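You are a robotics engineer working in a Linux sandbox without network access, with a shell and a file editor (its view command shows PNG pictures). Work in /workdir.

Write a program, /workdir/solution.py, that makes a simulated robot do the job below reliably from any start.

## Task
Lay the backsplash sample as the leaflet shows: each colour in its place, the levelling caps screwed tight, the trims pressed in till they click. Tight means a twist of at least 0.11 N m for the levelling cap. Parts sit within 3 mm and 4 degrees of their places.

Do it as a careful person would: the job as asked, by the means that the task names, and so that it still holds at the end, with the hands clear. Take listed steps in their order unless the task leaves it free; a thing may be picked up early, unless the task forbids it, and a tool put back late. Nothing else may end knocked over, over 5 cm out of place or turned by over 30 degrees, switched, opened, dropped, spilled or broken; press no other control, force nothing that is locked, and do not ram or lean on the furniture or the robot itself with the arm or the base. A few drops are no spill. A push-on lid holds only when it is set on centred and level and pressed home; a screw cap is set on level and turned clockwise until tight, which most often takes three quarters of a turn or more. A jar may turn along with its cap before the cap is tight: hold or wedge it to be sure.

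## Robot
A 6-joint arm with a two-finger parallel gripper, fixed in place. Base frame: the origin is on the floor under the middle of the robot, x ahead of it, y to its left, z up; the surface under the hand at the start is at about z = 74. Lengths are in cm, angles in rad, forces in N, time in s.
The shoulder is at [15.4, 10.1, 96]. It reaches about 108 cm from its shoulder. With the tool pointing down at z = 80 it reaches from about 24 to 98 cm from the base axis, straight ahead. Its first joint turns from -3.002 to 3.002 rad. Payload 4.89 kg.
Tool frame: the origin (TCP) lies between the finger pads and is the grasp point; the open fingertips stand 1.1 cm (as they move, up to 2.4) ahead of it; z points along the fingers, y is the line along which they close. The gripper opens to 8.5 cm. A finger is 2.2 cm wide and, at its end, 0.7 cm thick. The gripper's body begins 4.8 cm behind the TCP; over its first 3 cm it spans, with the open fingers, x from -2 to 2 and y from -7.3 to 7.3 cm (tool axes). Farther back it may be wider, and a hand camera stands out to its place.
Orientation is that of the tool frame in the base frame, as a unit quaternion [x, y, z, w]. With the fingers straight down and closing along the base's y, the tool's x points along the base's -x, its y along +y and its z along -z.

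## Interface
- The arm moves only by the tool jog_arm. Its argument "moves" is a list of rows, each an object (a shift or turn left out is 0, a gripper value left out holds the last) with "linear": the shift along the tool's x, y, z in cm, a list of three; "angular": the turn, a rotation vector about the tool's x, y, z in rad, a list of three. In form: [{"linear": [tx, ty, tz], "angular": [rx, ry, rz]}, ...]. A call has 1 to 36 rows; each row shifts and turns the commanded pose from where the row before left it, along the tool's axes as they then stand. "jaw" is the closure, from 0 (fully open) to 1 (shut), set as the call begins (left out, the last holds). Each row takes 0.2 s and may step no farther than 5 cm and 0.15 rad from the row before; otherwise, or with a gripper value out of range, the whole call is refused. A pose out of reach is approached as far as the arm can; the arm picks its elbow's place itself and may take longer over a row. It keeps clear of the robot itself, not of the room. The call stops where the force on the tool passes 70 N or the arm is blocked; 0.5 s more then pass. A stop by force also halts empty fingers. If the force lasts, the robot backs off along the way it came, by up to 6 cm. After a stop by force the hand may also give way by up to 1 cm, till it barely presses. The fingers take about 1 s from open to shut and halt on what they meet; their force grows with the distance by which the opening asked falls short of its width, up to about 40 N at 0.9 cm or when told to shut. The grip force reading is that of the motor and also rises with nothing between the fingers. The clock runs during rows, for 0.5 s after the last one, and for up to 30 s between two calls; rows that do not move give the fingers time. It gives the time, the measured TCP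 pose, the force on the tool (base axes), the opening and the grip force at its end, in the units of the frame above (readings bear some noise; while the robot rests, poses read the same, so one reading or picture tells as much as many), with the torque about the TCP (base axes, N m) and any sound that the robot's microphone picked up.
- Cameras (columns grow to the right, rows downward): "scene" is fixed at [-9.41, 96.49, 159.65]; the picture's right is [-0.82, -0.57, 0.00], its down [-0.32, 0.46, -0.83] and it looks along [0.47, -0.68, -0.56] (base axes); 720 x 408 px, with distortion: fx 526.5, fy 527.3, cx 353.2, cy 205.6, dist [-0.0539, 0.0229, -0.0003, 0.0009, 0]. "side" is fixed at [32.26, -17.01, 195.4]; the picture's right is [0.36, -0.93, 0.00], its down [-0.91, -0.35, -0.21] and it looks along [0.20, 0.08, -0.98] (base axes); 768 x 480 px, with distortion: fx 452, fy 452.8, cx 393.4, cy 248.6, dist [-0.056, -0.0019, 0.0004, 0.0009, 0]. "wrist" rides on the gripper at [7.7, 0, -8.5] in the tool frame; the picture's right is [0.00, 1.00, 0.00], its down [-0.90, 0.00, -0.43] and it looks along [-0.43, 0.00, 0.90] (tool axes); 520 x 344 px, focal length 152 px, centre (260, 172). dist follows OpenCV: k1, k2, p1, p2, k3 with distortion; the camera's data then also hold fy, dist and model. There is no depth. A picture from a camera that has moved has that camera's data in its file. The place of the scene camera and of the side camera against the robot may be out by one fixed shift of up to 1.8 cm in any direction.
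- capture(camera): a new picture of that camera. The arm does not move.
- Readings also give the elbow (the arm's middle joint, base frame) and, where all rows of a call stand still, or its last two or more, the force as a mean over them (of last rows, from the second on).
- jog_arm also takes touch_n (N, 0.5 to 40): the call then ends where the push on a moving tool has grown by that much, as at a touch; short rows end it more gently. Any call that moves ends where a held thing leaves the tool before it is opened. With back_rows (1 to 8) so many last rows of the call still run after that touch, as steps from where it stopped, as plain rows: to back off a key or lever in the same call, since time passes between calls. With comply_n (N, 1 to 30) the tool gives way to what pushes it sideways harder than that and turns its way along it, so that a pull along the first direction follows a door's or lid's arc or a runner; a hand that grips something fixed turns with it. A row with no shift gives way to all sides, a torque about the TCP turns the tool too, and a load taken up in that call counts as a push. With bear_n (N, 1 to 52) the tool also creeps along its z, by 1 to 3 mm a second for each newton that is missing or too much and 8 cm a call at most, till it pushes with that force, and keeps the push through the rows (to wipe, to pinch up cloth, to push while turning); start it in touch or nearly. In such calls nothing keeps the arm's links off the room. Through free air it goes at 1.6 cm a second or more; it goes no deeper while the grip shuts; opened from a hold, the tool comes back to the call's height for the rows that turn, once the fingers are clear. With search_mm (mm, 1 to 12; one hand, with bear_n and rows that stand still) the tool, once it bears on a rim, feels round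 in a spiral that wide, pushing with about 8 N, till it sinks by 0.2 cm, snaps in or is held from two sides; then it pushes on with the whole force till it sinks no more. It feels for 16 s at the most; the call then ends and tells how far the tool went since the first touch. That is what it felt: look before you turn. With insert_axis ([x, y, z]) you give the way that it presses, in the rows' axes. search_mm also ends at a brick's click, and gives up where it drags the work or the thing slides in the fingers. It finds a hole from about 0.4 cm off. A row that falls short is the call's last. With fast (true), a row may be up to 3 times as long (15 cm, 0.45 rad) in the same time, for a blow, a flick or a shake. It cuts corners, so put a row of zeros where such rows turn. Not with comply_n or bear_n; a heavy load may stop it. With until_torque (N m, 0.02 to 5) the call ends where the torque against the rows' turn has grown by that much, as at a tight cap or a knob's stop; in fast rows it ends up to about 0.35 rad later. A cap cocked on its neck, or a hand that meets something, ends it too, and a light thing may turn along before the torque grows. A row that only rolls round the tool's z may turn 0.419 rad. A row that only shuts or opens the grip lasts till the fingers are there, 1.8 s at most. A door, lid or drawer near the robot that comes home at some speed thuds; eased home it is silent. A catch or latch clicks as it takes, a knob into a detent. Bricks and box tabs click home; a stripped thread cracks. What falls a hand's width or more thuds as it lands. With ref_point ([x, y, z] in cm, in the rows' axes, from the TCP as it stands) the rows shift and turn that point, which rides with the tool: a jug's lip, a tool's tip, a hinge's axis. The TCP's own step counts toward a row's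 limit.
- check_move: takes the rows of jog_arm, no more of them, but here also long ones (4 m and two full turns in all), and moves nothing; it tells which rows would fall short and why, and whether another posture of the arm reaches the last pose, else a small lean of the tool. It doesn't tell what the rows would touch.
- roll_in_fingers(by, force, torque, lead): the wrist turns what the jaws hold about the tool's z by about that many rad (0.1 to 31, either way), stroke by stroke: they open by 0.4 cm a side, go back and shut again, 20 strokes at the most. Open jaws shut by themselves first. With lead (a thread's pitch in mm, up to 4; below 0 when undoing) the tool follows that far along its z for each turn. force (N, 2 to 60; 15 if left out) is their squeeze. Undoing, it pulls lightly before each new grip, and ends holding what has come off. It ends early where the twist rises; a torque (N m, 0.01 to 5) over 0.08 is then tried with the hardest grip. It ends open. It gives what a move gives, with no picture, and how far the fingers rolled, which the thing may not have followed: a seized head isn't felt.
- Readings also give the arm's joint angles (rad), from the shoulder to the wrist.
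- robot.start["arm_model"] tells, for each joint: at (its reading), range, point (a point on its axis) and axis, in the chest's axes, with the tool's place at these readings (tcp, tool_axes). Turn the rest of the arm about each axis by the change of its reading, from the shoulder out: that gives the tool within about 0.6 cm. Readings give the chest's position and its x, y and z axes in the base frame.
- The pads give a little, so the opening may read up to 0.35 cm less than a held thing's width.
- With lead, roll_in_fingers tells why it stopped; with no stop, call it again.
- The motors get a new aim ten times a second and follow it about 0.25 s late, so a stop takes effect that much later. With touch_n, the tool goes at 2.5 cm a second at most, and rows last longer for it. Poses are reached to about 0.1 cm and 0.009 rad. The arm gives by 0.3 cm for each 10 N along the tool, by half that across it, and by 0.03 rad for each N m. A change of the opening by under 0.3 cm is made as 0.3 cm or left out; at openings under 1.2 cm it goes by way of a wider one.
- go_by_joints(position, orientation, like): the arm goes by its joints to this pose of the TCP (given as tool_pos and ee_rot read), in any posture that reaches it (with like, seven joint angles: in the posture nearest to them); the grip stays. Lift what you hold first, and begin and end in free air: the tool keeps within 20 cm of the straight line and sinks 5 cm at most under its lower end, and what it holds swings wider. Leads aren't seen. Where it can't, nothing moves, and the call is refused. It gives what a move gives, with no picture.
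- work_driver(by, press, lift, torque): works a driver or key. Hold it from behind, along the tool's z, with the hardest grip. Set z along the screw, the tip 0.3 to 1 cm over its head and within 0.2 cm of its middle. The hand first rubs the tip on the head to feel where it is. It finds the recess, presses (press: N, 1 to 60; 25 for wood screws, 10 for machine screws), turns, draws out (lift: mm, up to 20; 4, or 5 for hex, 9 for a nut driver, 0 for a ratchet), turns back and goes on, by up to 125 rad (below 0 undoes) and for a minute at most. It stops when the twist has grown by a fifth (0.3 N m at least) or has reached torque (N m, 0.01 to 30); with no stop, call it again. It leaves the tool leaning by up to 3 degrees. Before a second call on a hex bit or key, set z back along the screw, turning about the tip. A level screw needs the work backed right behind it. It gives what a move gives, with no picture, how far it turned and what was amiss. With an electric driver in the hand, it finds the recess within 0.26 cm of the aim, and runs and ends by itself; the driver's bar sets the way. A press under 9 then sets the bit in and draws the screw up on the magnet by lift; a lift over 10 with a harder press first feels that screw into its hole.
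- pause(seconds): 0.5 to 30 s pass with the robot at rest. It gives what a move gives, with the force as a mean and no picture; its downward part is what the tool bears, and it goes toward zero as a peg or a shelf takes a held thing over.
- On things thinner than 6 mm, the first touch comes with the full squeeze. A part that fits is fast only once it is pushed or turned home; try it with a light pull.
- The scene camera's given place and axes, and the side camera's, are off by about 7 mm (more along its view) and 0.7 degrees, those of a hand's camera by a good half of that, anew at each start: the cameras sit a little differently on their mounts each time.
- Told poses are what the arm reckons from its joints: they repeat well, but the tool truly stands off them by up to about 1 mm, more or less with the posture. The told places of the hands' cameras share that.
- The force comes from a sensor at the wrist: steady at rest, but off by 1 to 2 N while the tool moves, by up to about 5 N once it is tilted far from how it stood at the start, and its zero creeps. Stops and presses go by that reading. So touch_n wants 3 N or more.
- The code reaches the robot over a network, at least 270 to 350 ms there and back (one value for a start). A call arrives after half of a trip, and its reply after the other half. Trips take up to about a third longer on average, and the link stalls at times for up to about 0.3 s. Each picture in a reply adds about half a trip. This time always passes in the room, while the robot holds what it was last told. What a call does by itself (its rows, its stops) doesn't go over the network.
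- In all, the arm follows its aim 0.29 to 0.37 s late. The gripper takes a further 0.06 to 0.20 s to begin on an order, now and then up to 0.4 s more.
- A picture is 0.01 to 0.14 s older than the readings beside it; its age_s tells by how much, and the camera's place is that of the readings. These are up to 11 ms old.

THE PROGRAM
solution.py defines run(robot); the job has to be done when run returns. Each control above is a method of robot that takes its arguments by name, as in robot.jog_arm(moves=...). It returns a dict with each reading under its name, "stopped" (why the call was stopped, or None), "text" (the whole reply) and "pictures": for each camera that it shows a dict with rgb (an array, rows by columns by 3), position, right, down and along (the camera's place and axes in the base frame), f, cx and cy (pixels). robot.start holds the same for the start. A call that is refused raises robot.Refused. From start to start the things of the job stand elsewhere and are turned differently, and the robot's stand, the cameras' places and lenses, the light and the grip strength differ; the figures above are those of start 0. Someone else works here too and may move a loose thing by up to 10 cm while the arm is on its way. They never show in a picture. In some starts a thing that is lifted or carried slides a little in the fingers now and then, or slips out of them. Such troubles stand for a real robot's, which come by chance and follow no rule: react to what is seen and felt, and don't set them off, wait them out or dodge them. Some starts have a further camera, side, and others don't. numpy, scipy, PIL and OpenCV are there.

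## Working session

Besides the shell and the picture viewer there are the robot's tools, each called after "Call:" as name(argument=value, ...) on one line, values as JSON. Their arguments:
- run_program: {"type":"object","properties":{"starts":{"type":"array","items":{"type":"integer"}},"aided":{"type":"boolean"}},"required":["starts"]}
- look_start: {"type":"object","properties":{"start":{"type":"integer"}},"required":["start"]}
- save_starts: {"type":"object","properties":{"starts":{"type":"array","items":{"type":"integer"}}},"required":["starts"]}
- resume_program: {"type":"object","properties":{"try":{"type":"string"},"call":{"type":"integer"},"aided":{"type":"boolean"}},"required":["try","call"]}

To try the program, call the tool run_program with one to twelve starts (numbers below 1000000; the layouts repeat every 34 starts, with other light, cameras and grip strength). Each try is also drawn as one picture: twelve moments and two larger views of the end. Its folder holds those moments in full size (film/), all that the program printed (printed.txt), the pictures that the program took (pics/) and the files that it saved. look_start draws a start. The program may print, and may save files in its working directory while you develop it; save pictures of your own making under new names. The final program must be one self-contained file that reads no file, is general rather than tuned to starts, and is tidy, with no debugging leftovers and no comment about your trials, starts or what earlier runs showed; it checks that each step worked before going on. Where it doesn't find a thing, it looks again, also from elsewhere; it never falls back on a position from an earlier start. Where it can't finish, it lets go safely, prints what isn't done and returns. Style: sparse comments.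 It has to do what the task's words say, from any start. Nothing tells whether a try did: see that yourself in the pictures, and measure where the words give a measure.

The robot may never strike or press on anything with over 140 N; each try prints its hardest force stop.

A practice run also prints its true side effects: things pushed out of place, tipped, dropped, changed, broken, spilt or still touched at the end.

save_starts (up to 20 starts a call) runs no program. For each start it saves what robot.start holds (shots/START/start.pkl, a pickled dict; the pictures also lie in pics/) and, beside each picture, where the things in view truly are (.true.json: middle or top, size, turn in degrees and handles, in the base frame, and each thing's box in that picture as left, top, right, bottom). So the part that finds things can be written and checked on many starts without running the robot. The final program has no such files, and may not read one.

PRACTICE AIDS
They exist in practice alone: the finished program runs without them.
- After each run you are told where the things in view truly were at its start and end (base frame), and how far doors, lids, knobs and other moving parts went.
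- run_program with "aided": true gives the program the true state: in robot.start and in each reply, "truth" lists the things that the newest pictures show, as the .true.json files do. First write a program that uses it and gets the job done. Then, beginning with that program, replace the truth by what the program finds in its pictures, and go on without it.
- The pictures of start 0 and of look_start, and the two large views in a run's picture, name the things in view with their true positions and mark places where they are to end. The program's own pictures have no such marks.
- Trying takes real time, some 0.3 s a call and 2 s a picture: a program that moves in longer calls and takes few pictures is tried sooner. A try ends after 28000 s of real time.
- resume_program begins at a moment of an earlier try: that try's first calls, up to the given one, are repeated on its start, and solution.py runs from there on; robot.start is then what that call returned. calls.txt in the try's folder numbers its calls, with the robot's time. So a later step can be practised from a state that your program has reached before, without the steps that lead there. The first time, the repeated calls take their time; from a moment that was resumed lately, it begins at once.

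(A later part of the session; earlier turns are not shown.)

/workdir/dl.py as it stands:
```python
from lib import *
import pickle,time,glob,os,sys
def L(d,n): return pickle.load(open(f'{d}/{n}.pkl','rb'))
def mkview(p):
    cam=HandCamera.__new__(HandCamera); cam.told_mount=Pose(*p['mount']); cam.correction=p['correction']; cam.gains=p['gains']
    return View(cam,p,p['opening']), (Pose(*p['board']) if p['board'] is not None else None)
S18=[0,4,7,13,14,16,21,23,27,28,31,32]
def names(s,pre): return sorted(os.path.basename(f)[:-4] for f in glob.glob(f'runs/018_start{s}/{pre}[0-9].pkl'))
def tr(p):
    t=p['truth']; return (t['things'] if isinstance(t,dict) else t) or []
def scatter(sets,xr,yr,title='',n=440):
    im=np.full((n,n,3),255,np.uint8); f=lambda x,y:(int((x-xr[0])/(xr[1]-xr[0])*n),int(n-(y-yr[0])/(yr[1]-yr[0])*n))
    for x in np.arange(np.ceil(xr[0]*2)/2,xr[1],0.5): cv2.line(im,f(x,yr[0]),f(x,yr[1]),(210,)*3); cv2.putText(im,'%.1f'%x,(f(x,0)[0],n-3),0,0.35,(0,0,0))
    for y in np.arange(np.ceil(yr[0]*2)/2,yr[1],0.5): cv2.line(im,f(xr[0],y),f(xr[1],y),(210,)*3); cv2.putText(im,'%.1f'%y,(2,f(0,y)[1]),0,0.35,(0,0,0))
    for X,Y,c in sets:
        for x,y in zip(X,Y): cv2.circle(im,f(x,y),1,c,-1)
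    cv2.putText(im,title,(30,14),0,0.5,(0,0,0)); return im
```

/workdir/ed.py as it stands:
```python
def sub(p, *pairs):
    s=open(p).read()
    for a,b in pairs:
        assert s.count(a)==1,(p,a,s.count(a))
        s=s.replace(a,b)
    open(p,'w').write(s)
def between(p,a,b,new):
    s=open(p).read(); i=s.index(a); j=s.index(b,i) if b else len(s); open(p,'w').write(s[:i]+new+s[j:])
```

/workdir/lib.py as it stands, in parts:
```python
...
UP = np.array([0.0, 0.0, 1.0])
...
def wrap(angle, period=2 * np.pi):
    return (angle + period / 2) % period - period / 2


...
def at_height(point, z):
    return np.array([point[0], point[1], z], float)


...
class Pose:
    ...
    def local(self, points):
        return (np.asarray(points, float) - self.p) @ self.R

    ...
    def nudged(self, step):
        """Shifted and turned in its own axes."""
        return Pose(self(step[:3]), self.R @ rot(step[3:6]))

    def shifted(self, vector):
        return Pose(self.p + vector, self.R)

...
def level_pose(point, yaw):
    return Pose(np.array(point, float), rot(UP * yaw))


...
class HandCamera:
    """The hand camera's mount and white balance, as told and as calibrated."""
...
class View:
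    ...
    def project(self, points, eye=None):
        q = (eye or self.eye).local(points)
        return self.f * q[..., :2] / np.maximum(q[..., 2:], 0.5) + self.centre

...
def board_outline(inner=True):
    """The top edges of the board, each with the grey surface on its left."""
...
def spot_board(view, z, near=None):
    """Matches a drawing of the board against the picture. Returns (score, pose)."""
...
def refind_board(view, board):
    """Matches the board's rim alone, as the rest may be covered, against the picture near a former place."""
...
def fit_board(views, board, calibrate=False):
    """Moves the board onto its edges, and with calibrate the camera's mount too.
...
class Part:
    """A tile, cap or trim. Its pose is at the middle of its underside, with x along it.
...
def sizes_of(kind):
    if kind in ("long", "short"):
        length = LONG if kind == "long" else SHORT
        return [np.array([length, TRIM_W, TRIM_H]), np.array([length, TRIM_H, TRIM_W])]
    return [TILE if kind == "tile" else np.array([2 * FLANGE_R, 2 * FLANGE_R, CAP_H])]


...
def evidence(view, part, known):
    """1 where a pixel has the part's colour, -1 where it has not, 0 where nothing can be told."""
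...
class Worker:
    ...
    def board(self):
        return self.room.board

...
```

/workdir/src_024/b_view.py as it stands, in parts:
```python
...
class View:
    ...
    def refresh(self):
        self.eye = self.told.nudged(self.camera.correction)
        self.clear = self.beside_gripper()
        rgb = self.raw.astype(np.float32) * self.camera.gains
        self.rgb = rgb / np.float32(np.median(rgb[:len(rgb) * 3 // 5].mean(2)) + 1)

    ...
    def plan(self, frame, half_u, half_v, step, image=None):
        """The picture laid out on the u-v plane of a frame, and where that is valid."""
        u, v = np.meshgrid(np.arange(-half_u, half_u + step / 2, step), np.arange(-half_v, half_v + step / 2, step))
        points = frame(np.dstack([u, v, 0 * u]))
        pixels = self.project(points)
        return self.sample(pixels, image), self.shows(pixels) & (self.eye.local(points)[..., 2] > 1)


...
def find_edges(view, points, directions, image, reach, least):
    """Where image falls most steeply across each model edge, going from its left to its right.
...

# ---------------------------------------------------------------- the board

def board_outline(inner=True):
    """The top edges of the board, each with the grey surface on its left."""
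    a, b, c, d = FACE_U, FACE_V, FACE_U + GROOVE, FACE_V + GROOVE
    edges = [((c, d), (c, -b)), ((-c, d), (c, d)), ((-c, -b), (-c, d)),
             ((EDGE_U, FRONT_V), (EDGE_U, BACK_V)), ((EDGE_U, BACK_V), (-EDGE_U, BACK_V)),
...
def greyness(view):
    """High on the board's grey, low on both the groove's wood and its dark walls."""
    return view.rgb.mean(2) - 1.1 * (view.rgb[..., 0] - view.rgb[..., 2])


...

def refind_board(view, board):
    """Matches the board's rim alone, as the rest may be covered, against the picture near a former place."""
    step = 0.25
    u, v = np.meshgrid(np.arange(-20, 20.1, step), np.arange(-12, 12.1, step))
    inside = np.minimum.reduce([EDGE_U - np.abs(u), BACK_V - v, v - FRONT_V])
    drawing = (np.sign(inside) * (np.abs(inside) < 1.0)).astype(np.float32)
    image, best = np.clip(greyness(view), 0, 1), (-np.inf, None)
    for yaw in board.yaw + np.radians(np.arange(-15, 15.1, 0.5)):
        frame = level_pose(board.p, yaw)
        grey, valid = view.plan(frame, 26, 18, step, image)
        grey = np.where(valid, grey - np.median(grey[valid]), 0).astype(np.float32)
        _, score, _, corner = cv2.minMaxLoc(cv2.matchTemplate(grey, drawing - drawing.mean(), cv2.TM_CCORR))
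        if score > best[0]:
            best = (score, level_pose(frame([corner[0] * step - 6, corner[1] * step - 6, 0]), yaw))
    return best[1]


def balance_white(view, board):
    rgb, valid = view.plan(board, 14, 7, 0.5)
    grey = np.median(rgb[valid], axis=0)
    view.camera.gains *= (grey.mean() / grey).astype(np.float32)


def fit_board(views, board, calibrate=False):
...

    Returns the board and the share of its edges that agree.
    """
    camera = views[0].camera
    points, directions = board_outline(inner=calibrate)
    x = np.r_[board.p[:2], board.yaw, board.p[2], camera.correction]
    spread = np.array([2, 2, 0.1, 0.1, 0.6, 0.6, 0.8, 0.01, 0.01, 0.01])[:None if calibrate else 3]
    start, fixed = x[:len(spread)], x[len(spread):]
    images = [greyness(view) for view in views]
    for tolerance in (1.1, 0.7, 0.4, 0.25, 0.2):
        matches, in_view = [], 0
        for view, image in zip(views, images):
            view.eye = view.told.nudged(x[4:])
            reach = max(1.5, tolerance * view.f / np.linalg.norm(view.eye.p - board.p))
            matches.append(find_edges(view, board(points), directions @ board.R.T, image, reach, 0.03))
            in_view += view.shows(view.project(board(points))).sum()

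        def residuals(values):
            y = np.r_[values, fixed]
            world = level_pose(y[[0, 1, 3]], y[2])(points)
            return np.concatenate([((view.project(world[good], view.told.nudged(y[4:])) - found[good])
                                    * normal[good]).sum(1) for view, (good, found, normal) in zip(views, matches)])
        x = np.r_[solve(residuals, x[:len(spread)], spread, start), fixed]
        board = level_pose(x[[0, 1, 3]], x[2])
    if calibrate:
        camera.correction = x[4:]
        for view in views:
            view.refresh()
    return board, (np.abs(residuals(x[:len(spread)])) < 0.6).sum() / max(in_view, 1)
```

View /workdir/v/s.png

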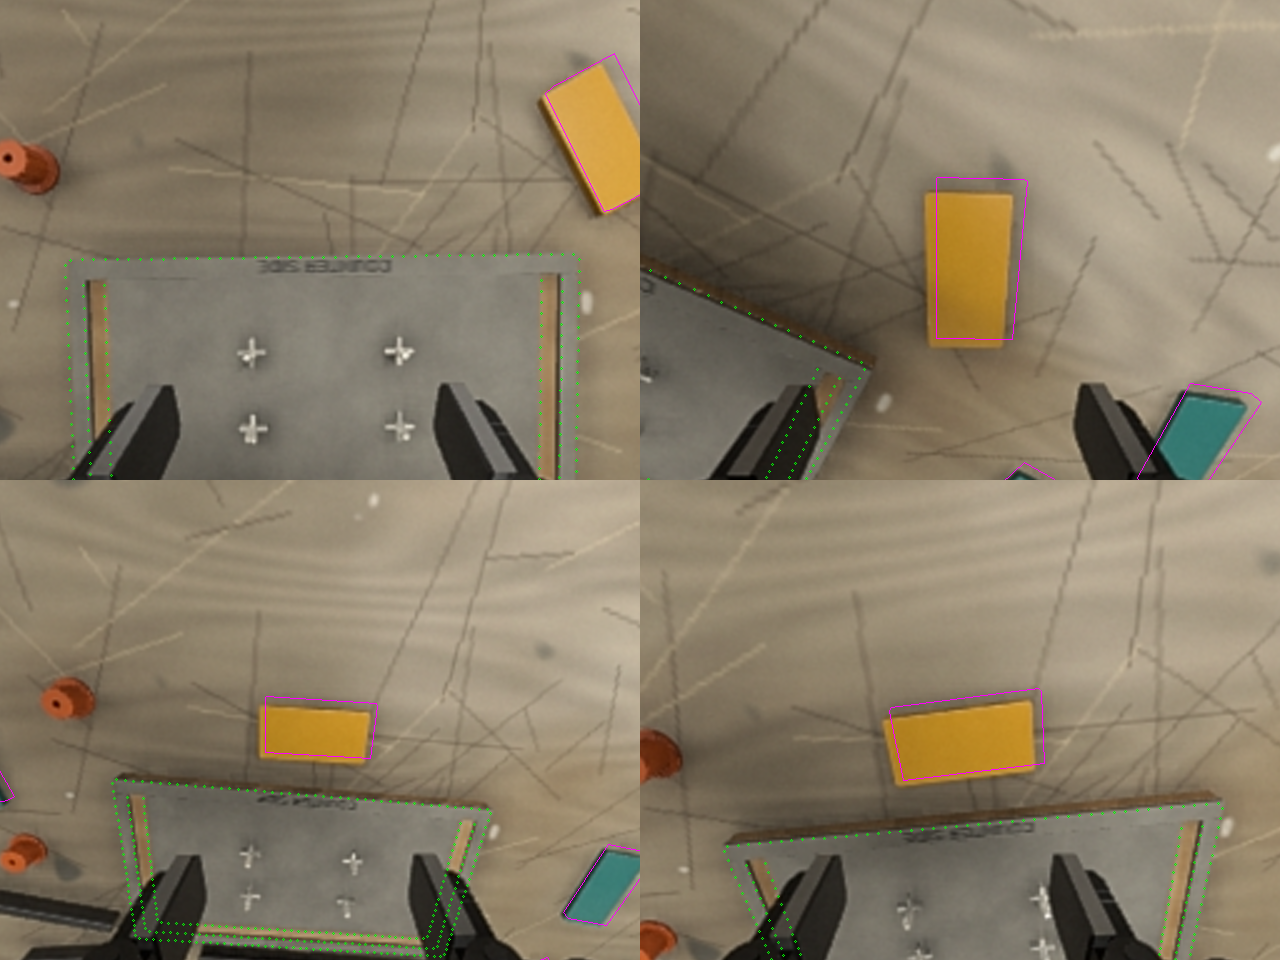

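```bash
cd /workdir && cat > k10.py <<'E'
from dl import *
from multiprocessing import Pool
def load(d):
    P=[]
    for k in range(30):
        p=L(d,'p%d'%k)
        if 'find_board' not in p['who'][:2]: break
        P.append(p)
    P=P[-6:]
    cam=HandCamera.__new__(HandCamera); cam.told_mount=Pose(*P[0]['mount']); cam.correction=np.zeros(6); cam.gains=P[-1]['gains']
    return [View(cam,p,p['opening']) for p in P], cam, L(d,'p15')
def one(d):
    V,cam,p=load(d); b0=Pose(*p['board']); b0=level_pose(at_height(b0.p,76),b0.yaw)
    S=[spot_board(v,76,b0) for v in V]
    o='%s '%d[5:]+' '.join('%.2f%s'%(s,np.round(b0.local(b.p)[:2],1).tolist()) for s,b in S)
    b,agree=fit_board(V,S[0][1],True)
    return o+' agree %.2f %s'%(agree,np.round(cam.correction[:3],2))
if __name__=='__main__':
    with Pool(2) as P: print('\n'.join(P.map(one,sorted(glob.glob('runs/%s'%sys.argv[1])))))
E
python3 k10.py '026_*'
```

```text
026_start2 0.88[-0.0, -0.5] 0.66[-0.0, -0.5] 0.84[-0.5, -0.5] 0.67[-1.0, -0.5] 0.67[1.0, -0.5] 0.84[0.5, -0.0] agree 0.81 [-0.02  0.42  0.  ]
026_start21 0.94[0.5, 0.0] 0.69[0.5, 0.0] 0.87[-0.0, -0.5] 0.70[-0.0, -0.5] 0.68[0.0, 0.0] 0.85[0.0, 0.5] agree 0.85 [0.11 0.07 0.12]
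026_start25 0.85[0.0, -0.5] 0.63[0.0, -1.0] 0.85[-0.5, -1.5] 0.69[-1.0, -1.5] 0.69[-0.5, -0.5] 0.85[-0.5, -0.5] agree 0.85 [ 0.34 -0.18 -0.68]
026_start28 0.82[-0.5, -0.5] 0.63[-0.5, -1.0] 0.85[-0.5, -0.0] 0.66[-1.0, -0.5] 0.66[1.0, -1.0] 0.82[0.5, -0.5] agree 0.83 [-0.16  0.28 -0.58]
026_start30 0.85[-0.0, -0.5] 0.64[-0.0, -0.5] 0.84[-0.5, -0.5] 0.68[-0.5, -0.5] 0.64[0.5, -0.5] 0.83[0.5, -0.0] agree 0.80 [-0.26  0.04 -0.48]
026_start5 0.87[-0.0, -0.5] 0.62[-0.0, -0.5] 0.85[-0.5, -0.0] 0.69[-0.5, 0.0] 0.69[0.5, -0.5] 0.84[0.5, -0.5] agree 0.84 [-0.16  0.06  0.02]
026_start6 0.86[0.5, -0.5] 0.66[0.0, -0.5] 0.86[-0.5, -0.5] 0.68[-0.5, -0.5] 0.66[0.5, 0.0] 0.86[0.5, 0.0] agree 0.83 [ 0.12  0.33 -0.28]
026_start9 0.86[-0.0, -0.5] 0.65[-0.0, -0.5] 0.84[0.0, -0.5] 0.68[-0.5, -0.5] 0.68[0.5, -0.5] 0.84[0.5, -0.0] agree 0.86 [-0.02  0.13 -0.23]
```

```bash
cd /workdir && python3 - <<'E'
from ed import *
sub('src/b_view.py',
('''    images = [greyness(view) for view in views]
    for tolerance in (1.1, 0.7, 0.4, 0.25, 0.2):
        matches, in_view = [], 0
        for view, image in zip(views, images):
            view.eye = view.told.nudged(x[4:])
            reach = max(1.5, tolerance * view.f / np.linalg.norm(view.eye.p - board.p))
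            matches.append(find_edges(view, board(points), directions @ board.R.T, image, reach, 0.03))
''','''    images = [greyness(view) for view in views]
    guesses = [spot_board(view, board.p[2], board)[1] if calibrate else board for view in views]
    for tolerance in (1.1, 0.7, 0.4, 0.25, 0.2):
        matches, in_view = [], 0
        for view, image, guess in zip(views, images, guesses):
            view.eye = view.told.nudged(x[4:])
            reach = max(1.5, tolerance * view.f / np.linalg.norm(view.eye.p - board.p))
            matches.append(find_edges(view, guess(points), directions @ guess.R.T, image, reach, 0.03))
'''),
('''        board = level_pose(x[[0, 1, 3]], x[2])
    if calibrate:''','''        board = level_pose(x[[0, 1, 3]], x[2])
        guesses = [board] * len(views)
    if calibrate:'''))
E
./build.sh dev.py drops.py; cat > k10.py <<'E'
from dl import *
from multiprocessing import Pool
def load(d):
    P=[]
    for k in range(30):
        p=L(d,'p%d'%k)
        if 'find_board' not in p['who'][:2]: break
        P.append(p)
    P=P[-6:]
    cam=HandCamera.__new__(HandCamera); cam.told_mount=Pose(*P[0]['mount']); cam.correction=np.zeros(6); cam.gains=P[-1]['gains']
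    return [View(cam,p,p['opening']) for p in P], cam, L(d,'p15')
def one(d):
    o=d[5:]
    for k,(du,dv,extra) in enumerate(((0,0,(0,0)),(0.8,-0.8,(0,0)),(0,0,(0.6,0.6)),(0,0,(-0.6,0.6)),(0,0,(0.6,-0.6)),(0,0,(-0.6,-0.6)))):
        V,cam,p=load(d); b0=Pose(*p['board']); b0=level_pose(at_height(b0([du,dv,0]),76),b0.yaw)
        for v in V: v.told=v.told.nudged([*extra,0,0,0,0]); v.refresh()
        b,agree=fit_board(V,b0,True); c=cam.correction[:3]+[*extra,0]
        if k==0: c0=c; o+=' run diff %.2f:'%np.linalg.norm(c-p['correction'][:3])
        o+=' %.2f/%.2f'%(agree,np.linalg.norm(c-c0))
    return o
if __name__=='__main__':
    with Pool(2) as P: print('\n'.join(P.map(one,sorted(glob.glob('runs/%s'%sys.argv[1])))))
E
python3 k10.py '02[06]_*'
```

```text
020_start0 run diff 0.00: 0.87/0.00 0.88/0.00 0.87/0.01 0.88/0.01 0.88/0.01 0.88/0.01
020_start11 run diff 0.00: 0.81/0.00 0.81/0.00 0.81/0.01 0.82/0.01 0.82/0.03 0.82/0.02
020_start13 run diff 0.00: 0.88/0.00 0.88/0.00 0.87/0.01 0.87/0.01 0.88/0.02 0.88/0.02
020_start16 run diff 0.00: 0.78/0.00 0.78/0.00 0.79/0.01 0.80/0.01 0.80/0.02 0.80/0.03
020_start18 run diff 0.00: 0.84/0.00 0.84/0.00 0.84/0.03 0.84/0.02 0.83/0.03 0.84/0.03
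020_start2 run diff 0.00: 0.81/0.00 0.81/0.00 0.82/0.01 0.82/0.01 0.81/0.03 0.81/0.02
020_start23 run diff 0.00: 0.82/0.00 0.82/0.00 0.82/0.05 0.83/0.05 0.82/0.02 0.82/0.02
020_start3 run diff 0.00: 0.85/0.00 0.85/0.00 0.85/0.03 0.85/0.03 0.85/0.03 0.85/0.02
020_start33 run diff 0.00: 0.79/0.00 0.79/0.00 0.80/0.03 0.81/0.03 0.79/0.01 0.80/0.00
020_start4 run diff 0.00: 0.86/0.00 0.86/0.00 0.89/0.01 0.89/0.01 0.89/0.02 0.89/0.02
020_start7 run diff 0.00: 0.82/0.00 0.82/0.00 0.83/0.01 0.84/0.01 0.84/0.06 0.84/0.05
020_start9 run diff 0.00: 0.85/0.00 0.85/0.00 0.85/0.01 0.85/0.01 0.86/0.04 0.86/0.04
026_start2 run diff 0.00: 0.81/0.00 0.81/0.00 0.82/0.02 0.82/0.03 0.80/0.02 0.81/0.02
026_start21 run diff 0.00: 0.86/0.00 0.85/0.00 0.87/0.03 0.86/0.02 0.86/0.02 0.85/0.01
026_start25 run diff 0.80: 0.85/0.00 0.85/0.00 0.86/0.02 0.86/0.01 0.87/0.01 0.87/0.01
026_start28 run diff 0.00: 0.83/0.00 0.83/0.00 0.84/0.01 0.84/0.02 0.84/0.01 0.84/0.01
026_start30 run diff 0.00: 0.80/0.00 0.80/0.00 0.82/0.03 0.81/0.04 0.80/0.02 0.80/0.02
026_start5 run diff 0.00: 0.83/0.00 0.84/0.00 0.85/0.04 0.85/0.04 0.84/0.03 0.83/0.03
026_start6 run diff 0.00: 0.83/0.00 0.83/0.00 0.84/0.01 0.85/0.01 0.84/0.02 0.84/0.02
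026_start9 run diff 0.00: 0.86/0.00 0.86/0.00 0.86/0.03 0.87/0.02 0.87/0.02 0.87/0.01
```

```bash
cd /workdir; grep -n -A14 "LOST tile \[-0.8" runs/026_start6/log.txt | grep -v "^[0-9]*-tile" | cut -c1-110 | grep -E "PIC|LOST|track"; grep "^board" runs/026_start6/log.txt | cut -c1-80; cat > k11.py <<'E'
from dl import *
d='runs/'+sys.argv[1]; kind,col=sys.argv[2],sys.argv[3].strip('-'); ims=[]
for n in sys.argv[4:]:
    v,b=mkview(L(d,n)); part=Part(kind,sizes_of(kind)[0],b,col); e=evidence(v,part,[])
    ims.append(np.hstack([np.clip(v.rgb*130,0,255).astype(np.uint8),cv2.cvtColor(((e+1)*127).astype(np.uint8),cv2.COLOR_GRAY2RGB)]))
cv2.imwrite('v/s.png',np.vstack(ims)[...,::-1])
E
```

```text
242:LOST tile [-0.8, 4.0, 9.7]
246-  c202 PIC p40 _look4<look_at
247-track [-0.0, 0.02] 0.07 0.85 0.22
252-  c204 PIC p41 _look4<look_at
254-  c206 PIC p42 _look4<look_at
board [62.57, 20.04, 75.94] -1.5711 leaflet [-1.2, 24.8, -2.0] ['t9', 'a7', 'w8'
```

```bash
cd /workdir && sed -n 242,262p runs/026_start6/log.txt | cut -c1-120; python3 k11.py 026_start6 tile white p40 p41
```

```text
LOST tile [-0.8, 4.0, 9.7]
  c199 t439 rise<recover p [66.59, 20.87, 90.62] y1.586 F [-0.1, 0.1, 0.5] T [-0.01, -0.03, 0.0] op 0.00/28  
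  c200 t441 grip<look_at p [66.6, 20.86, 90.64] y1.586 F [0.0, 0.4, 0.3] T [-0.06, -0.01, 0.01] op 7.04/0  
  c201 t446 go<look_at p [65.56, 20.06, 90.89] y-0.002 F [-0.1, -0.1, 0.6] T [0.02, -0.03, 0.01] op 7.04/0  
  c202 PIC p40 _look4<look_at
track [-0.0, 0.02] 0.07 0.85 0.22
tile (0, 0) amber 0 1.0 [0.07, -0.01] 0.7
tile (-1, 0) white 0 0.98 [-0.04, -0.03] -0.0
tile (1, 0) teal 0 0.96 [0.11, 0.02] -0.0
  c203 t449 go<look_at p [66.29, 20.7, 99.92] y0.327 F [0.0, 0.0, 0.0] T [0.02, 0.0, -0.01] op 7.04/0  
  c204 PIC p41 _look4<look_at
  c205 t455 go<look_at p [63.79, -35.01, 88.05] y0.898 F [0.0, 0.2, 0.6] T [-0.02, 0.02, 0.01] op 7.04/0  
  c206 PIC p42 _look4<look_at
  c207 t457 grip<pick p [63.79, -35.01, 88.05] y0.898 F [0.0, 0.3, 0.5] T [-0.03, 0.01, 0.02] op 7.04/0  
  c208 t459 go<pick p [63.89, -34.95, 79.64] y0.898 F [0.2, -0.2, 1.4] T [0.02, 0.04, 0.02] op 7.04/0  
  c209 t462 touch<pick p [63.87, -34.92, 76.42] y0.898 F [0.1, -0.2, 0.9] T [0.02, 0.0, 0.02] op 7.04/0  
  c210 t464 grip<pick p [63.87, -34.92, 76.44] y0.900 F [0.0, 0.2, 1.2] T [-0.02, -0.01, 0.02] op 5.00/36  
  c211 t466 rise<pick p [63.87, -34.92, 79.44] y0.898 F [-0.2, -0.1, -1.1] T [0.01, -0.03, 0.01] op 5.00/35  
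  c212 t471 go<bring p [68.61, 20.01, 81.68] y1.564 F [0.3, -0.1, 0.1] T [0.0, 0.03, 0.02] op 5.00/36  
  c213 t472 bring<_bring2 p [68.61, 20.0, 81.68] y1.564 F [0.3, 0.0, -0.1] T [-0.01, 0.04, 0.02] op 5.00/36  
  c214 PIC p43 _look4<check_hold
```

View /workdir/v/s.png

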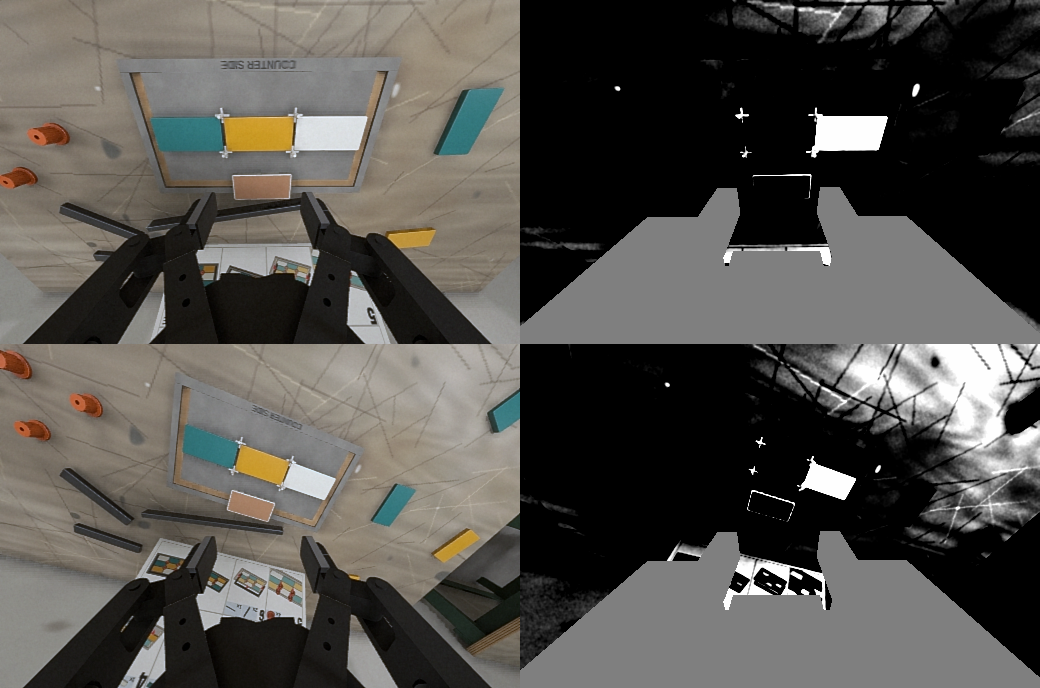

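```bash
cd /workdir; awk '/^## /{p=($2=="start2")} p' v/sum.txt | cut -c1-330 | head -9; awk '/^## /{p=($2=="start28")} p' v/sum.txt | cut -c1-360 | head -16
```

```text
## start2 f-amber 
 c328 PROBLEM screw_cap the cap is not between the fingers c341 STRAY cap p58 at [40.2, 7.8, -0.6] fill 0.92 err [0.1, 0.0, 0.0] yaw 18 tilt 2/0 
 c354 PROBLEM screw_cap forced drop c355 LOST cap [20.4, 5.0, 11.1] c367 STRAY cap p64 at [27.4, 6.7, -0.4] fill 0.89 err [0.2, 0.1, -0.0] yaw -79 tilt 106/104 f-capS 
 c370 PROBLEM screw_cap a finger met something beside the cap c383 STRAY cap p69 at [27.4, 6.7, -0.5] fill 0.89 err [0.1, 0.1, -0.1] yaw -82 tilt 102/104 f-capS 
 c386 PROBLEM screw_cap a finger met something beside the cap c399 STRAY cap p74 at [27.4, 6.7, -0.5] fill 0.88 err [0.1, 0.1, -0.0] yaw -72 tilt 102/104 f-capS 
 c402 PROBLEM screw_cap a finger met something beside the cap c415 STRAY cap p79 at [27.4, 6.8, -0.4] fill 0.88 err [0.1, 0.1, 0.0] yaw -87 tilt 103/104 f-capS 
 c418 PROBLEM screw_cap a finger met something beside the cap c431 STRAY cap p84 at [27.4, 6.7, -0.3] fill 0.86 err [0.1, 0.1, 0.1] yaw -83 tilt 104/104 f-capS 
 c434 PROBLEM screw_cap a finger met something beside the cap c447 STRAY cap p89 at [27.4, 6.7, -0.5] fill 0.87 err [0.1, 0.1, -0.1] yaw -83 tilt 104/104 f-capS 
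 c450 PROBLEM screw_cap a finger met something beside the cap c463 STRAY cap p94 at [27.4, 6.7, -0.5] fill 0.89 err [0.1, 0.0, -0.1] yaw -79 tilt 103/104 f-capS 
## start28 
 c67 PROBLEM lay_rows forced drop c68 LOST tile [-20.3, 6.0, 9.3] c80 STRAY white tile p24 at [-20.4, 5.9, 0.1] fill 0.97 err [0.0, 0.0, 0.1] yaw 0 tilt 19/16 f-whiteS 
 c86 PROBLEM lay_rows the white tile left the fingers c87 LOST tile [-21.9, 5.7, 2.0] c99 STRAY white tile p29 at [-25.6, 4.5, -1.2] fill 0.98 err [0.0, -0.1, 0.3] yaw 0 tilt 4/0 c222 pushed (0, 1) 1 0.7 0.55 True f-amber 
 c322 PROBLEM lay_rows forced drop c323 LOST tile [16.8, 3.5, 9.6] c335 STRAY white tile p62 at [18.9, 3.7, 0.6] fill 0.97 err [-0.0, -0.2, 0.2] yaw 0 tilt 22/20 f-whiteS 
 c359 PROBLEM lay_rows forced drop c360 LOST tile [18.1, 0.1, 10.3] c372 STRAY white tile p68 at [19.9, -0.4, 0.3] fill 0.98 err [-0.0, -0.1, 0.2] yaw 1 tilt 24/19 f-whiteS c391 STRAY white tile p72 at [27.0, 12.0, -1.1] fill 0.98 err [-0.1, 0.0, 0.3] yaw 1 tilt 2/0 
 c452 PROBLEM screw_cap forced drop c453 LOST cap [-2.0, -10.5, 10.3] c465 STRAY cap p83 at [-5.7, -16.0, -0.6] fill 0.91 err [0.0, -0.1, 0.0] yaw 40 tilt 179/180 f-capS c486 STRAY cap p87 at [-6.6, -20.9, 0.8] fill 0.96 err [-0.1, -0.0, 1.4] yaw 74 tilt 17/180 f-capS 
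 c490 PROBLEM screw_cap the cap is not between the fingers c504 STRAY cap p92 at [-7.4, -21.3, -0.3] fill 0.73 err [0.1, -0.1, 0.2] yaw 6 tilt 95/104 f-capS c524 STRAY cap p96 at [-2.4, -25.0, -0.2] fill 0.68 err [-0.2, 0.1, 0.2] yaw 86 tilt 92/104 f-capS c544 STRAY cap p100 at [-2.6, -20.7, -0.4] fill 0.80 err [0.0, -0.0, 0.0] yaw -42 tilt 101/104 f-capS c5
 c577 PROBLEM screw_cap forced drop c578 LOST cap [-0.5, -14.8, 10.2] c590 STRAY cap p110 at [-4.7, -11.8, -0.4] fill 0.88 err [0.2, -0.0, 0.2] yaw 40 tilt 4/0 s0.08 P2.18/T/30.5/2.05 R-1 s-0.06 P2.05/F/50.2/2.03 R-1 R-1 s0.47 seat-short*3 P2.32/F/50.0/2.31 
 c828 PROBLEM fit_trim the short trim does not go down c841 STRAY short trim p134 at [-16.5, -0.3, 1.2] fill 0.71 err [0.1, 0.2, 0.2] yaw 0 tilt 7/2 f-shortS s0.04 P2.16/T/15.8/2.04 
 c900 PROBLEM fit_trim forced drop c901 LOST short [15.4, 0.3, 12.0] c905 track [1.0, 0.02] -0.0 0.65 0.09 c913 STRAY short trim p142 at [15.9, -0.0, 0.7] fill 0.71 err [-0.1, -0.2, -0.1] yaw -1 tilt 16/66 f-shortS 
 c916 PROBLEM fit_trim a finger met something beside the short trim c921 track [1.14, -0.01] 0.2 0.54 0.05 c929 STRAY short trim p147 at [14.8, -0.0, 0.9] fill 0.77 err [-0.0, -0.2, 0.2] yaw -1 tilt 41/66 f-shortS 
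 c936 PROBLEM fit_trim the short trim is caught c941 track [0.06, 0.02] -0.04 0.49 0.09 c943 track [-0.59, -0.01] 0.03 0.5 0.26 c945 track [0.18, -0.13] 0.77 0.18 0.25 
 c945 PROBLEM fit_trim the board is not where it was c949 track [0.1, 0.0] -0.03 0.58 0.04 c957 STRAY short trim p155 at [14.8, -0.0, 0.7] fill 0.93 err [-0.0, -0.2, 0.0] yaw -2 tilt 22/58 f-shortS 
 c960 PROBLEM fit_trim a finger met something beside the short trim c965 track [0.15, -0.0] -0.02 0.46 0.04 c967 track [0.42, -0.02] -0.13 0.48 0.22 c969 track [-0.02, -0.19] -0.09 0.22 0.28 
 c969 PROBLEM fit_trim the board is not where it was c973 track [0.1, 0.02] -0.11 0.54 0.08 c981 STRAY short trim p163 at [14.8, 0.0, 0.8] fill 0.95 err [-0.0, -0.2, 0.1] yaw -2 tilt 34/58 f-shortS seat-short*6 P1.12/F/58.9/1.3 
 c1065 PROBLEM fit_trim the short trim is not between the fingers c1078 STRAY short trim p169 at [17.8, -0.7, -0.5] fill 0.71 err [-0.0, 0.0, 0.7] yaw -2 tilt 43/90 f-shortS 
```

```bash
cd /workdir && grep -E "^fetch" runs/026_start2/log.txt | tail -4; grep -E "^  c(326|327|328|368|369|370) " runs/026_start2/log.txt | cut -c1-170; python3 - <<'E'
from dl import *
d='runs/026_start2'; ims=[]
for n in ('p53','p62','p63'):
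    p=L(d,n); print(n,p['who'][2]); ims.append(np.asarray(p['rgb'])[20:260,100:420,::-1])
cv2.imwrite('v/s.png',cv2.resize(np.hstack(ims),None,fx=1.3,fy=1.3,interpolation=cv2.INTER_CUBIC))
b=mkview(p)[1]
for t in tr(p):
    if 'tile' not in t['name']: print(t['name'],np.round(b.local(t['centre']),1),t['yaw'],t.get('tilt'))
E
```

```text
fetch cap True (-0.66, 3.1, [0.1, -0.9, 1.9])
fetch cap True (-0.67, 3.1, [-0.4, -0.8, 1.9])
fetch cap True (-0.68, 3.1, [0.1, -0.9, 1.9])
fetch cap True (-0.69, 3.1, [-0.9, -0.2, 1.9])
  c326 t884 go<pick p [82.26, 29.41, 80.32] y0.394 F [1.4, -0.4, -0.5] T [0.02, 0.18, 0.02] op 4.51/0  
  c327 t887 touch<pick p [82.28, 29.41, 77.01] y0.394 F [1.3, -0.6, -0.6] T [0.07, 0.17, 0.02] op 4.51/0  
  c328 t889 grip<pick p [82.29, 29.41, 77.03] y0.394 F [1.2, -0.4, -0.4] T [0.04, 0.17, 0.03] op 0.00/33  
  c368 t994 grip<pick p [68.95, 32.0, 90.92] y-1.640 F [0.9, -0.7, -1.1] T [0.05, 0.11, 0.02] op 3.03/0  
  c369 t999 go<pick p [66.61, 31.31, 79.59] y-0.763 F [0.6, -0.5, -0.5] T [0.04, 0.05, -0.01] op 3.03/0  
  c370 t1001 touch<pick p [67.06, 30.92, 78.4] y-0.766 F [0.5, -0.5, 0.0] T [-0.02, -0.06, -0.03] op 3.03/0 stopped in row 6: the force on the tool changed by as much a 
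p53 measure
p62 locate
p63 locate
levelling cap [33.5 23.2 -0.6] 5.0 0
levelling cap [27.4  6.6 -0.4] 126.0 104
levelling cap [-5.2  2.6  2.4] -102.0 0
levelling cap [49.2  8.9 -0.6] 154.0 0
long trim [-2.1 18.3 -0.7] -38.0 0
short trim [28.4  9.5 -0.7] 43.0 0
short trim [27.3 23.4 -1.2] -55.0 90
```

View /workdir/v/s.png

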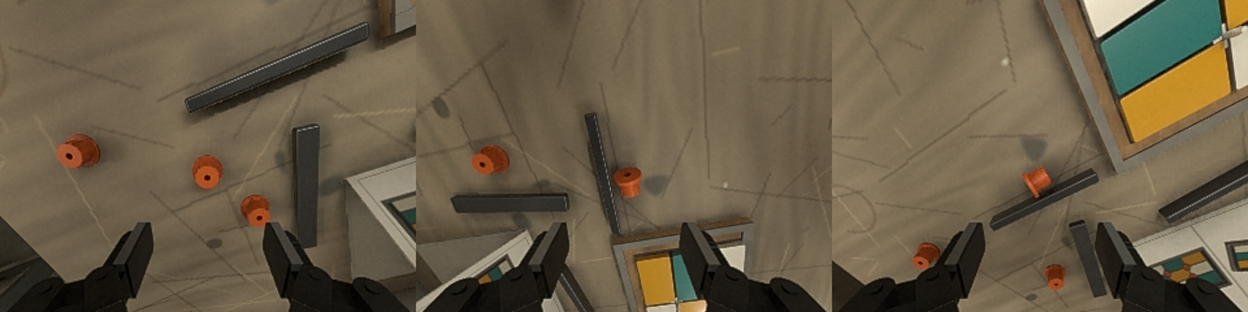

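```bash
cd /workdir && cat > k12.py <<'E'
from dl import *
d='runs/'+sys.argv[1]; last=None
for k in range(int(sys.argv[2]),int(sys.argv[3])):
    try: p=L(d,'p%d'%k)
    except Exception: break
    b=Pose(*p['board']); T=tr(p); C=[b.local(t['centre']) for t in T if 'cap' in t['name'] and t['centre'][2]>78]
    S=[(np.round(b.local(t['centre']),1).tolist(),t.get('tilt',0)) for t in T if 'short' in t['name'] and b.local(t['centre'])[0]*float(sys.argv[4])>0]
    o='%s %s'%(np.round(np.mean(C,0)[:2],1) if len(C)==4 else '',S)
    if o!=last: print(k,p['who'][2],o)
    last=o
E
python3 k12.py 026_start28 128 200 1 | cut -c1-100 | head -40; grep -E "^(seat short|slid|press|fetch short)" runs/026_start28/log.txt | cut -c1-100 | head -24
```

```text
128 measure [-0. -0.] [([32.8, 15.5, -0.8], 0)]
138 track_board [-0. -0.] [([16.8, 0.1, 0.7], 66)]
139 locate [-1. -0.] [([15.8, 0.1, 0.7], 66)]
144 locate [-2.2 -0. ] [([14.6, 0.0, 0.7], 66)]
148 track_board [-2.2 -0. ] [([14.6, 0.0, 0.7], 58)]
164 measure [-2.2 -0. ] [([23.1, 0.1, -0.8], 0)]
165 track_board [-2.2 -0. ] [([17.8, -0.7, -1.3], 90)]
170 track_board [-2.4 -0. ] [([17.2, -0.6, -1.3], 90)]
172 locate [-2.9 -0.1] [([16.7, -0.6, -1.3], 90)]
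182 locate [-2. -0.] [([17.6, -0.6, -1.3], 90)]
186 track_board [-2.6  0.1] [([17.4, -0.7, -1.3], 90)]
187 locate [-3.1 -0.1] [([16.9, -0.7, -1.3], 90)]
slid 0.08 [0.5, 0.9, -0.5]
press 2.18 True 30.5 2.05
seat short 0 0.01 F [-0.4, -0.4, 2.4] spot [-9.9, 2.7] Tz -1.0
slid -0.06 [-0.8, 0.0, 0.0]
seat short 0 0.01 F [-0.1, 0.3, 0.9] spot [-0.3, 0.4] Tz -7.0
press 2.05 False 50.2 2.03
seat short 0 -0.01 F [0.2, 0.1, 0.8] spot [3.1, 3.8] Tz -7.0
slid 0.47 [0.4, 0.9, 0.4]
seat short 0 0.24 F [-0.2, 0.2, 7.0] spot [-7.9, -0.5] Tz 0.9
seat short 1 0.22 F [1.1, -0.2, 5.7] spot [-0.3, 0.9] Tz -0.9
seat short 2 0.18 F [-1.4, -0.7, 9.0] spot [-3.1, -0.2] Tz 5.3
press 2.32 False 50.0 2.31
fetch short trim True (1.0, 5.3, [0.0, 0.0, 1.5])
seat short 0 0.0 F [0.2, 0.1, 1.2] spot [-2.8, -0.2] Tz 1.0
slid 0.04 [-0.8, 1.0, 0.3]
seat short 0 0.09 F [0.1, 0.1, 7.1] spot [-1.2, 0.2] Tz -2.0
press 2.16 True 15.8 2.04
fetch short trim True (-0.89, 3.1, [2.1, 0.3, 0.4])
fetch short trim True (0.64, 3.1, [0.0, -0.2, 0.8])
fetch short trim True (-0.93, 3.1, [-0.0, 0.4, 0.5])
fetch short trim True (0.69, 5.3, [0.0, -0.2, 0.8])
seat short 0 0.37 F [-3.0, -0.3, 5.1] spot [8.4, 1.4] Tz 1.0
seat short 1 0.36 F [-3.5, 0.0, 6.7] spot [7.7, -0.3] Tz 0.7
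seat short 2 0.34 F [-2.8, -0.5, 5.1] spot [9.2, 1.8] Tz 0.8
```

```bash
cd /workdir && python3 - <<'E'
from dl import *
ims=[]
for d,n in (('runs/026_start28','p138'),('runs/026_start6','p40')):
    v,b=mkview(L(d,n)); a=cv2.resize(np.clip(v.rgb*130,0,255).astype(np.uint8)[...,::-1].copy(),None,fx=2,fy=2,interpolation=cv2.INTER_CUBIC)
    g=cv2.cvtColor(cv2.resize((np.clip(greyness(v),0,1.3)*190).astype(np.uint8),None,fx=2,fy=2,interpolation=cv2.INTER_CUBIC),cv2.COLOR_GRAY2BGR)
    r=refind_board(v,b)
    for bb,c in ((b,(0,255,0)),(r,(0,0,255))):
        for q in (v.project(bb(board_outline(False)[0]))+0.5)*2: cv2.circle(g,tuple(q.round().astype(int).tolist()),1,c,-1)
    ims.append(np.hstack([a[70:450,200:840],g[70:450,200:840]]))
cv2.imwrite('v/s.png',np.vstack(ims))
E
```

```text
(no output)
```

View /workdir/v/s.png

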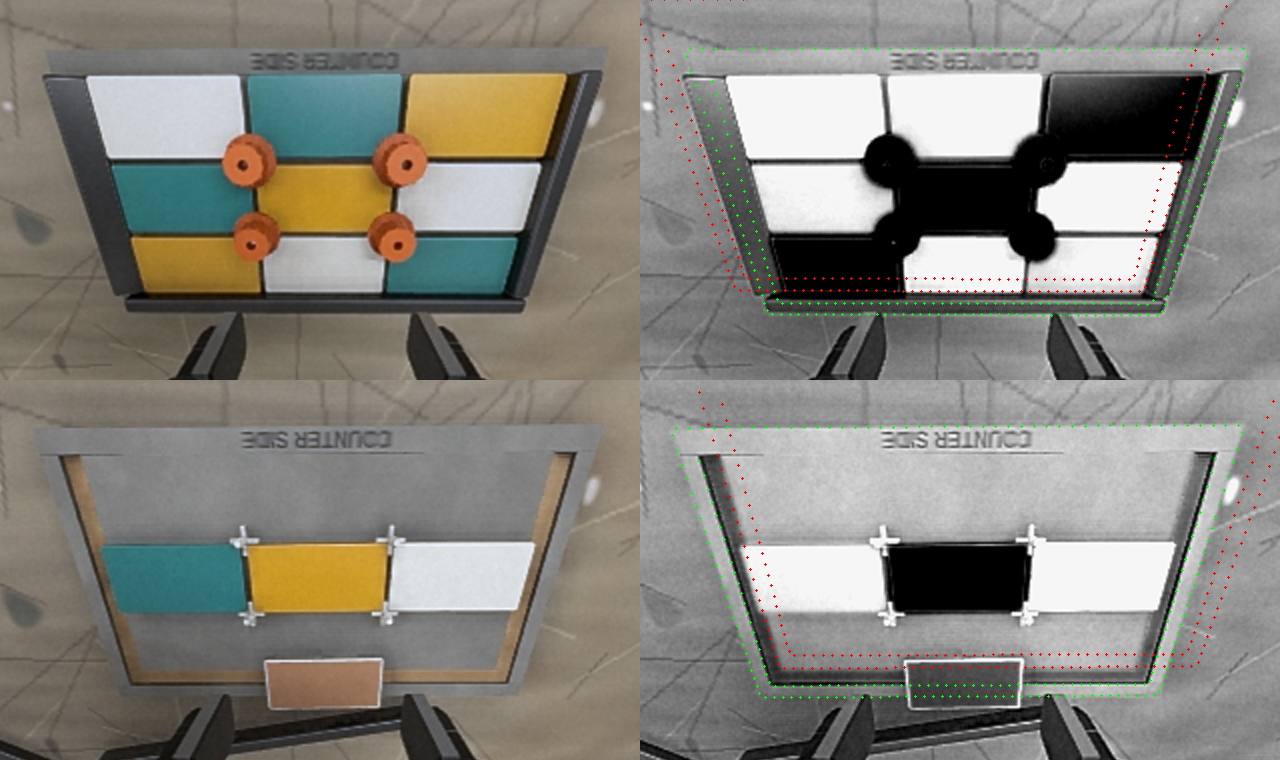

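```bash
cd /workdir && python3 - <<'E'
from ed import *
between('src/b_view.py','def refind_board','def balance_white','''def portrait(view, board, margin=0.0):
    """The edges of brightness and warmth on the board, strong and faint ones alike."""
    rgb, valid = view.plan(board.shifted(0.3 * UP), 18.8 + margin, 10.4 + margin, PORTRAIT_STEP)
    layers = cv2.GaussianBlur(np.dstack([rgb.mean(2), 2 * (rgb[..., 0] - rgb[..., 2])]), (0, 0), 1)
    return (np.tanh(20 * np.dstack(np.gradient(layers, axis=(0, 1)))) * valid[..., None]).astype(np.float32)


def follow_board(view, board, former):
    """Matches a former portrait of the board against the picture. Returns (score, pose)."""
    best = (-1.0, None)
    for turn in np.radians(np.arange(-15, 15.1, 0.5)):
        frame = level_pose(board.p, board.yaw + turn)
        match = cv2.matchTemplate(portrait(view, frame, 6), former, cv2.TM_CCORR_NORMED)
        _, score, _, corner = cv2.minMaxLoc(match)
        if score > best[0]:
            best = (score, level_pose(frame([*(np.array(corner) * PORTRAIT_STEP - 6), 0]), frame.yaw))
    return best


''')
sub('src/b_view.py',("# ---------------------------------------------------------------- the board\n\n","# ---------------------------------------------------------------- the board\n\nPORTRAIT_STEP = 0.2\n\n\n"),
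("for tolerance in (1.1, 0.7, 0.4, 0.25, 0.2):","for tolerance in (1.1, 0.7, 0.4, 0.25, 0.2)[0 if calibrate else 2:]:"))
E
sed -n '/^def follow_board/,/^def fit_board/p' src/b_view.py | tail -12; ./build.sh dev.py; cat > k13.py <<'E'
from dl import *
from multiprocessing import Pool
def one(d):
    former=None; out=[]; b0=None; t0=time.time(); n=0
    for k in range(400):
        try: p=L(d,'p%d'%k)
        except Exception: break
        if former is None and 'find_board' in p['who'][:2] and k>0 and b0 is None: first=p; b0=1
        if 'track_board' not in p['who']: continue
        v,b=mkview(p)
        if former is None:
            first['correction']=p['correction']; former=portrait(mkview(first)[0],b)
        s,g=follow_board(v,b,former); n+=1
        out.append((k,round(s,2),np.round(b.local(g.p)[:2],1).tolist(),round(float(np.degrees(wrap(g.yaw-b.yaw))),1)))
        former=portrait(v,g)
    return '%s n%d min %.2f first %.2f %.1fs '%(d[5:],n,min(o[1] for o in out),out[0][1],(time.time()-t0)/n)+' '.join('%d:%.2f%s%s'%o for o in out if any(o[2]) or o[3])[:330]
if __name__=='__main__':
    with Pool(2) as P: print('\n'.join(P.map(one,sorted(glob.glob('runs/%s'%sys.argv[1])))))
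E
python3 k13.py '02[36]_*'
```

```text
        if score > best[0]:
            best = (score, level_pose(frame([*(np.array(corner) * PORTRAIT_STEP - 6), 0]), frame.yaw))
    return best


def balance_white(view, board):
    rgb, valid = view.plan(board, 14, 7, 0.5)
    grey = np.median(rgb[valid], axis=0)
    view.camera.gains *= (grey.mean() / grey).astype(np.float32)


def fit_board(views, board, calibrate=False):
023_start18 n33 min 0.70 first 0.84 0.6s 67:0.76[0.0, -0.2]0.0 68:0.94[0.0, -0.2]0.0 69:0.95[0.0, -0.2]0.0 73:0.90[0.0, -0.2]0.0 77:0.88[0.0, -0.2]0.0 80:0.93[-0.0, -0.2]0.0 81:0.80[0.0, -0.2]0.0 82:0.97[0.0, -0.2]0.0 85:0.90[0.0, -0.2]0.0 88:0.92[-0.0, -0.2]0.0 90:0.96[0.0, -0.2]0.0 97:0.91[-0.0, -0.2]0.0 100:0.91[0.0, -0.2]0.0 102:0.93[-0.0, -0.2]0.0 109:0.89[-0.0, -
023_start2 n32 min 0.74 first 0.87 0.6s 155:0.81[0.0, 0.0]0.5
023_start21 n39 min 0.72 first 0.89 0.6s 98:0.86[-2.2, -0.7]2.5 99:0.75[-2.2, -0.7]2.5 100:0.75[-2.2, -0.7]2.5 101:0.74[-2.2, -0.7]2.5 102:0.75[-2.2, -0.7]2.5 103:0.75[-2.2, -0.7]2.5 104:0.75[-2.2, -0.7]2.5 105:0.75[-2.2, -0.5]2.5 106:0.75[-2.2, -0.7]2.5 107:0.75[-2.2, -0.7]2.5 108:0.76[-2.2, -0.9]2.5 109:0.75[-2.2, -0.9]2.5 110:0.76[-2.2, -0.9]2.5 117:0.85[-2.4, -1.1]
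023_start9 n25 min 0.69 first 0.80 0.6s 66:0.72[-0.0, -0.2]0.0 67:0.95[0.0, -0.2]0.0 70:0.88[-0.0, -0.2]0.0 73:0.85[0.0, -0.2]0.0 76:0.90[-0.0, -0.2]0.0 77:0.78[-0.0, -0.2]0.0 78:0.95[0.0, -0.2]0.0 81:0.87[-0.0, -0.2]0.0 84:0.89[-0.0, -0.2]0.0 86:0.91[0.0, -0.2]0.0 90:0.88[0.0, -0.2]0.0
026_start2 n28 min 0.75 first 0.88 0.6s 
026_start21 n35 min 0.73 first 0.88 0.6s 140:0.96[0.2, -0.0]-0.5
026_start25 n12 min 0.83 first 0.87 0.6s 52:0.83[-0.0, 1.4]2.0 57:0.89[-0.2, 2.2]0.5 62:0.90[-0.2, 2.2]1.0 67:0.91[-0.2, 2.4]0.5 72:0.90[-0.2, 2.0]0.5
026_start28 n48 min 0.67 first 0.88 0.6s 143:0.95[-1.0, -0.0]0.0 148:0.94[-2.2, 0.0]0.0 149:0.74[-2.2, 0.2]0.0 150:0.67[-2.4, -0.0]0.0 151:0.75[-2.2, 0.2]0.0 156:0.97[-2.2, 0.2]0.0 157:0.75[-2.2, 0.4]0.0 158:0.67[-2.4, 0.2]0.0 159:0.75[-2.2, 0.4]0.0 165:0.90[-2.2, 0.4]0.0 170:0.97[-2.4, 0.4]0.0 171:0.76[-2.4, 0.6]0.0 176:0.76[-3.0, 0.4]0.0 181:0.98[-3.0, 0.4]0.0 186:0.
026_start30 n32 min 0.69 first 0.81 0.6s 15:0.81[0.0, 0.0]0.5 18:0.81[0.0, 0.0]0.5 21:0.85[0.0, 0.0]0.5 24:0.86[0.0, 0.0]0.5 25:0.91[0.0, 0.0]0.5 26:0.94[0.0, 0.0]0.5 28:0.89[0.0, 0.0]0.5 35:0.84[0.0, 0.0]0.5 38:0.81[0.0, 0.0]0.5 41:0.84[0.0, 0.0]0.5 42:0.69[0.0, 0.0]0.5 43:0.94[0.0, 0.0]0.5 46:0.88[0.0, 0.0]0.5 50:0.85[0.0, 0.0]0.5 53:0.91[0.0, 0.0]0.5 54:0.79[0.0, 0.
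026_start5 n33 min 0.75 first 0.88 0.6s 141:0.87[0.0, 0.0]-0.5 142:0.98[0.2, -0.0]-0.5
026_start6 n19 min 0.67 first 0.86 0.6s 
026_start9 n30 min 0.66 first 0.79 0.6s 116:0.88[0.2, 0.0]0.0 119:0.90[0.2, 0.0]0.0
```

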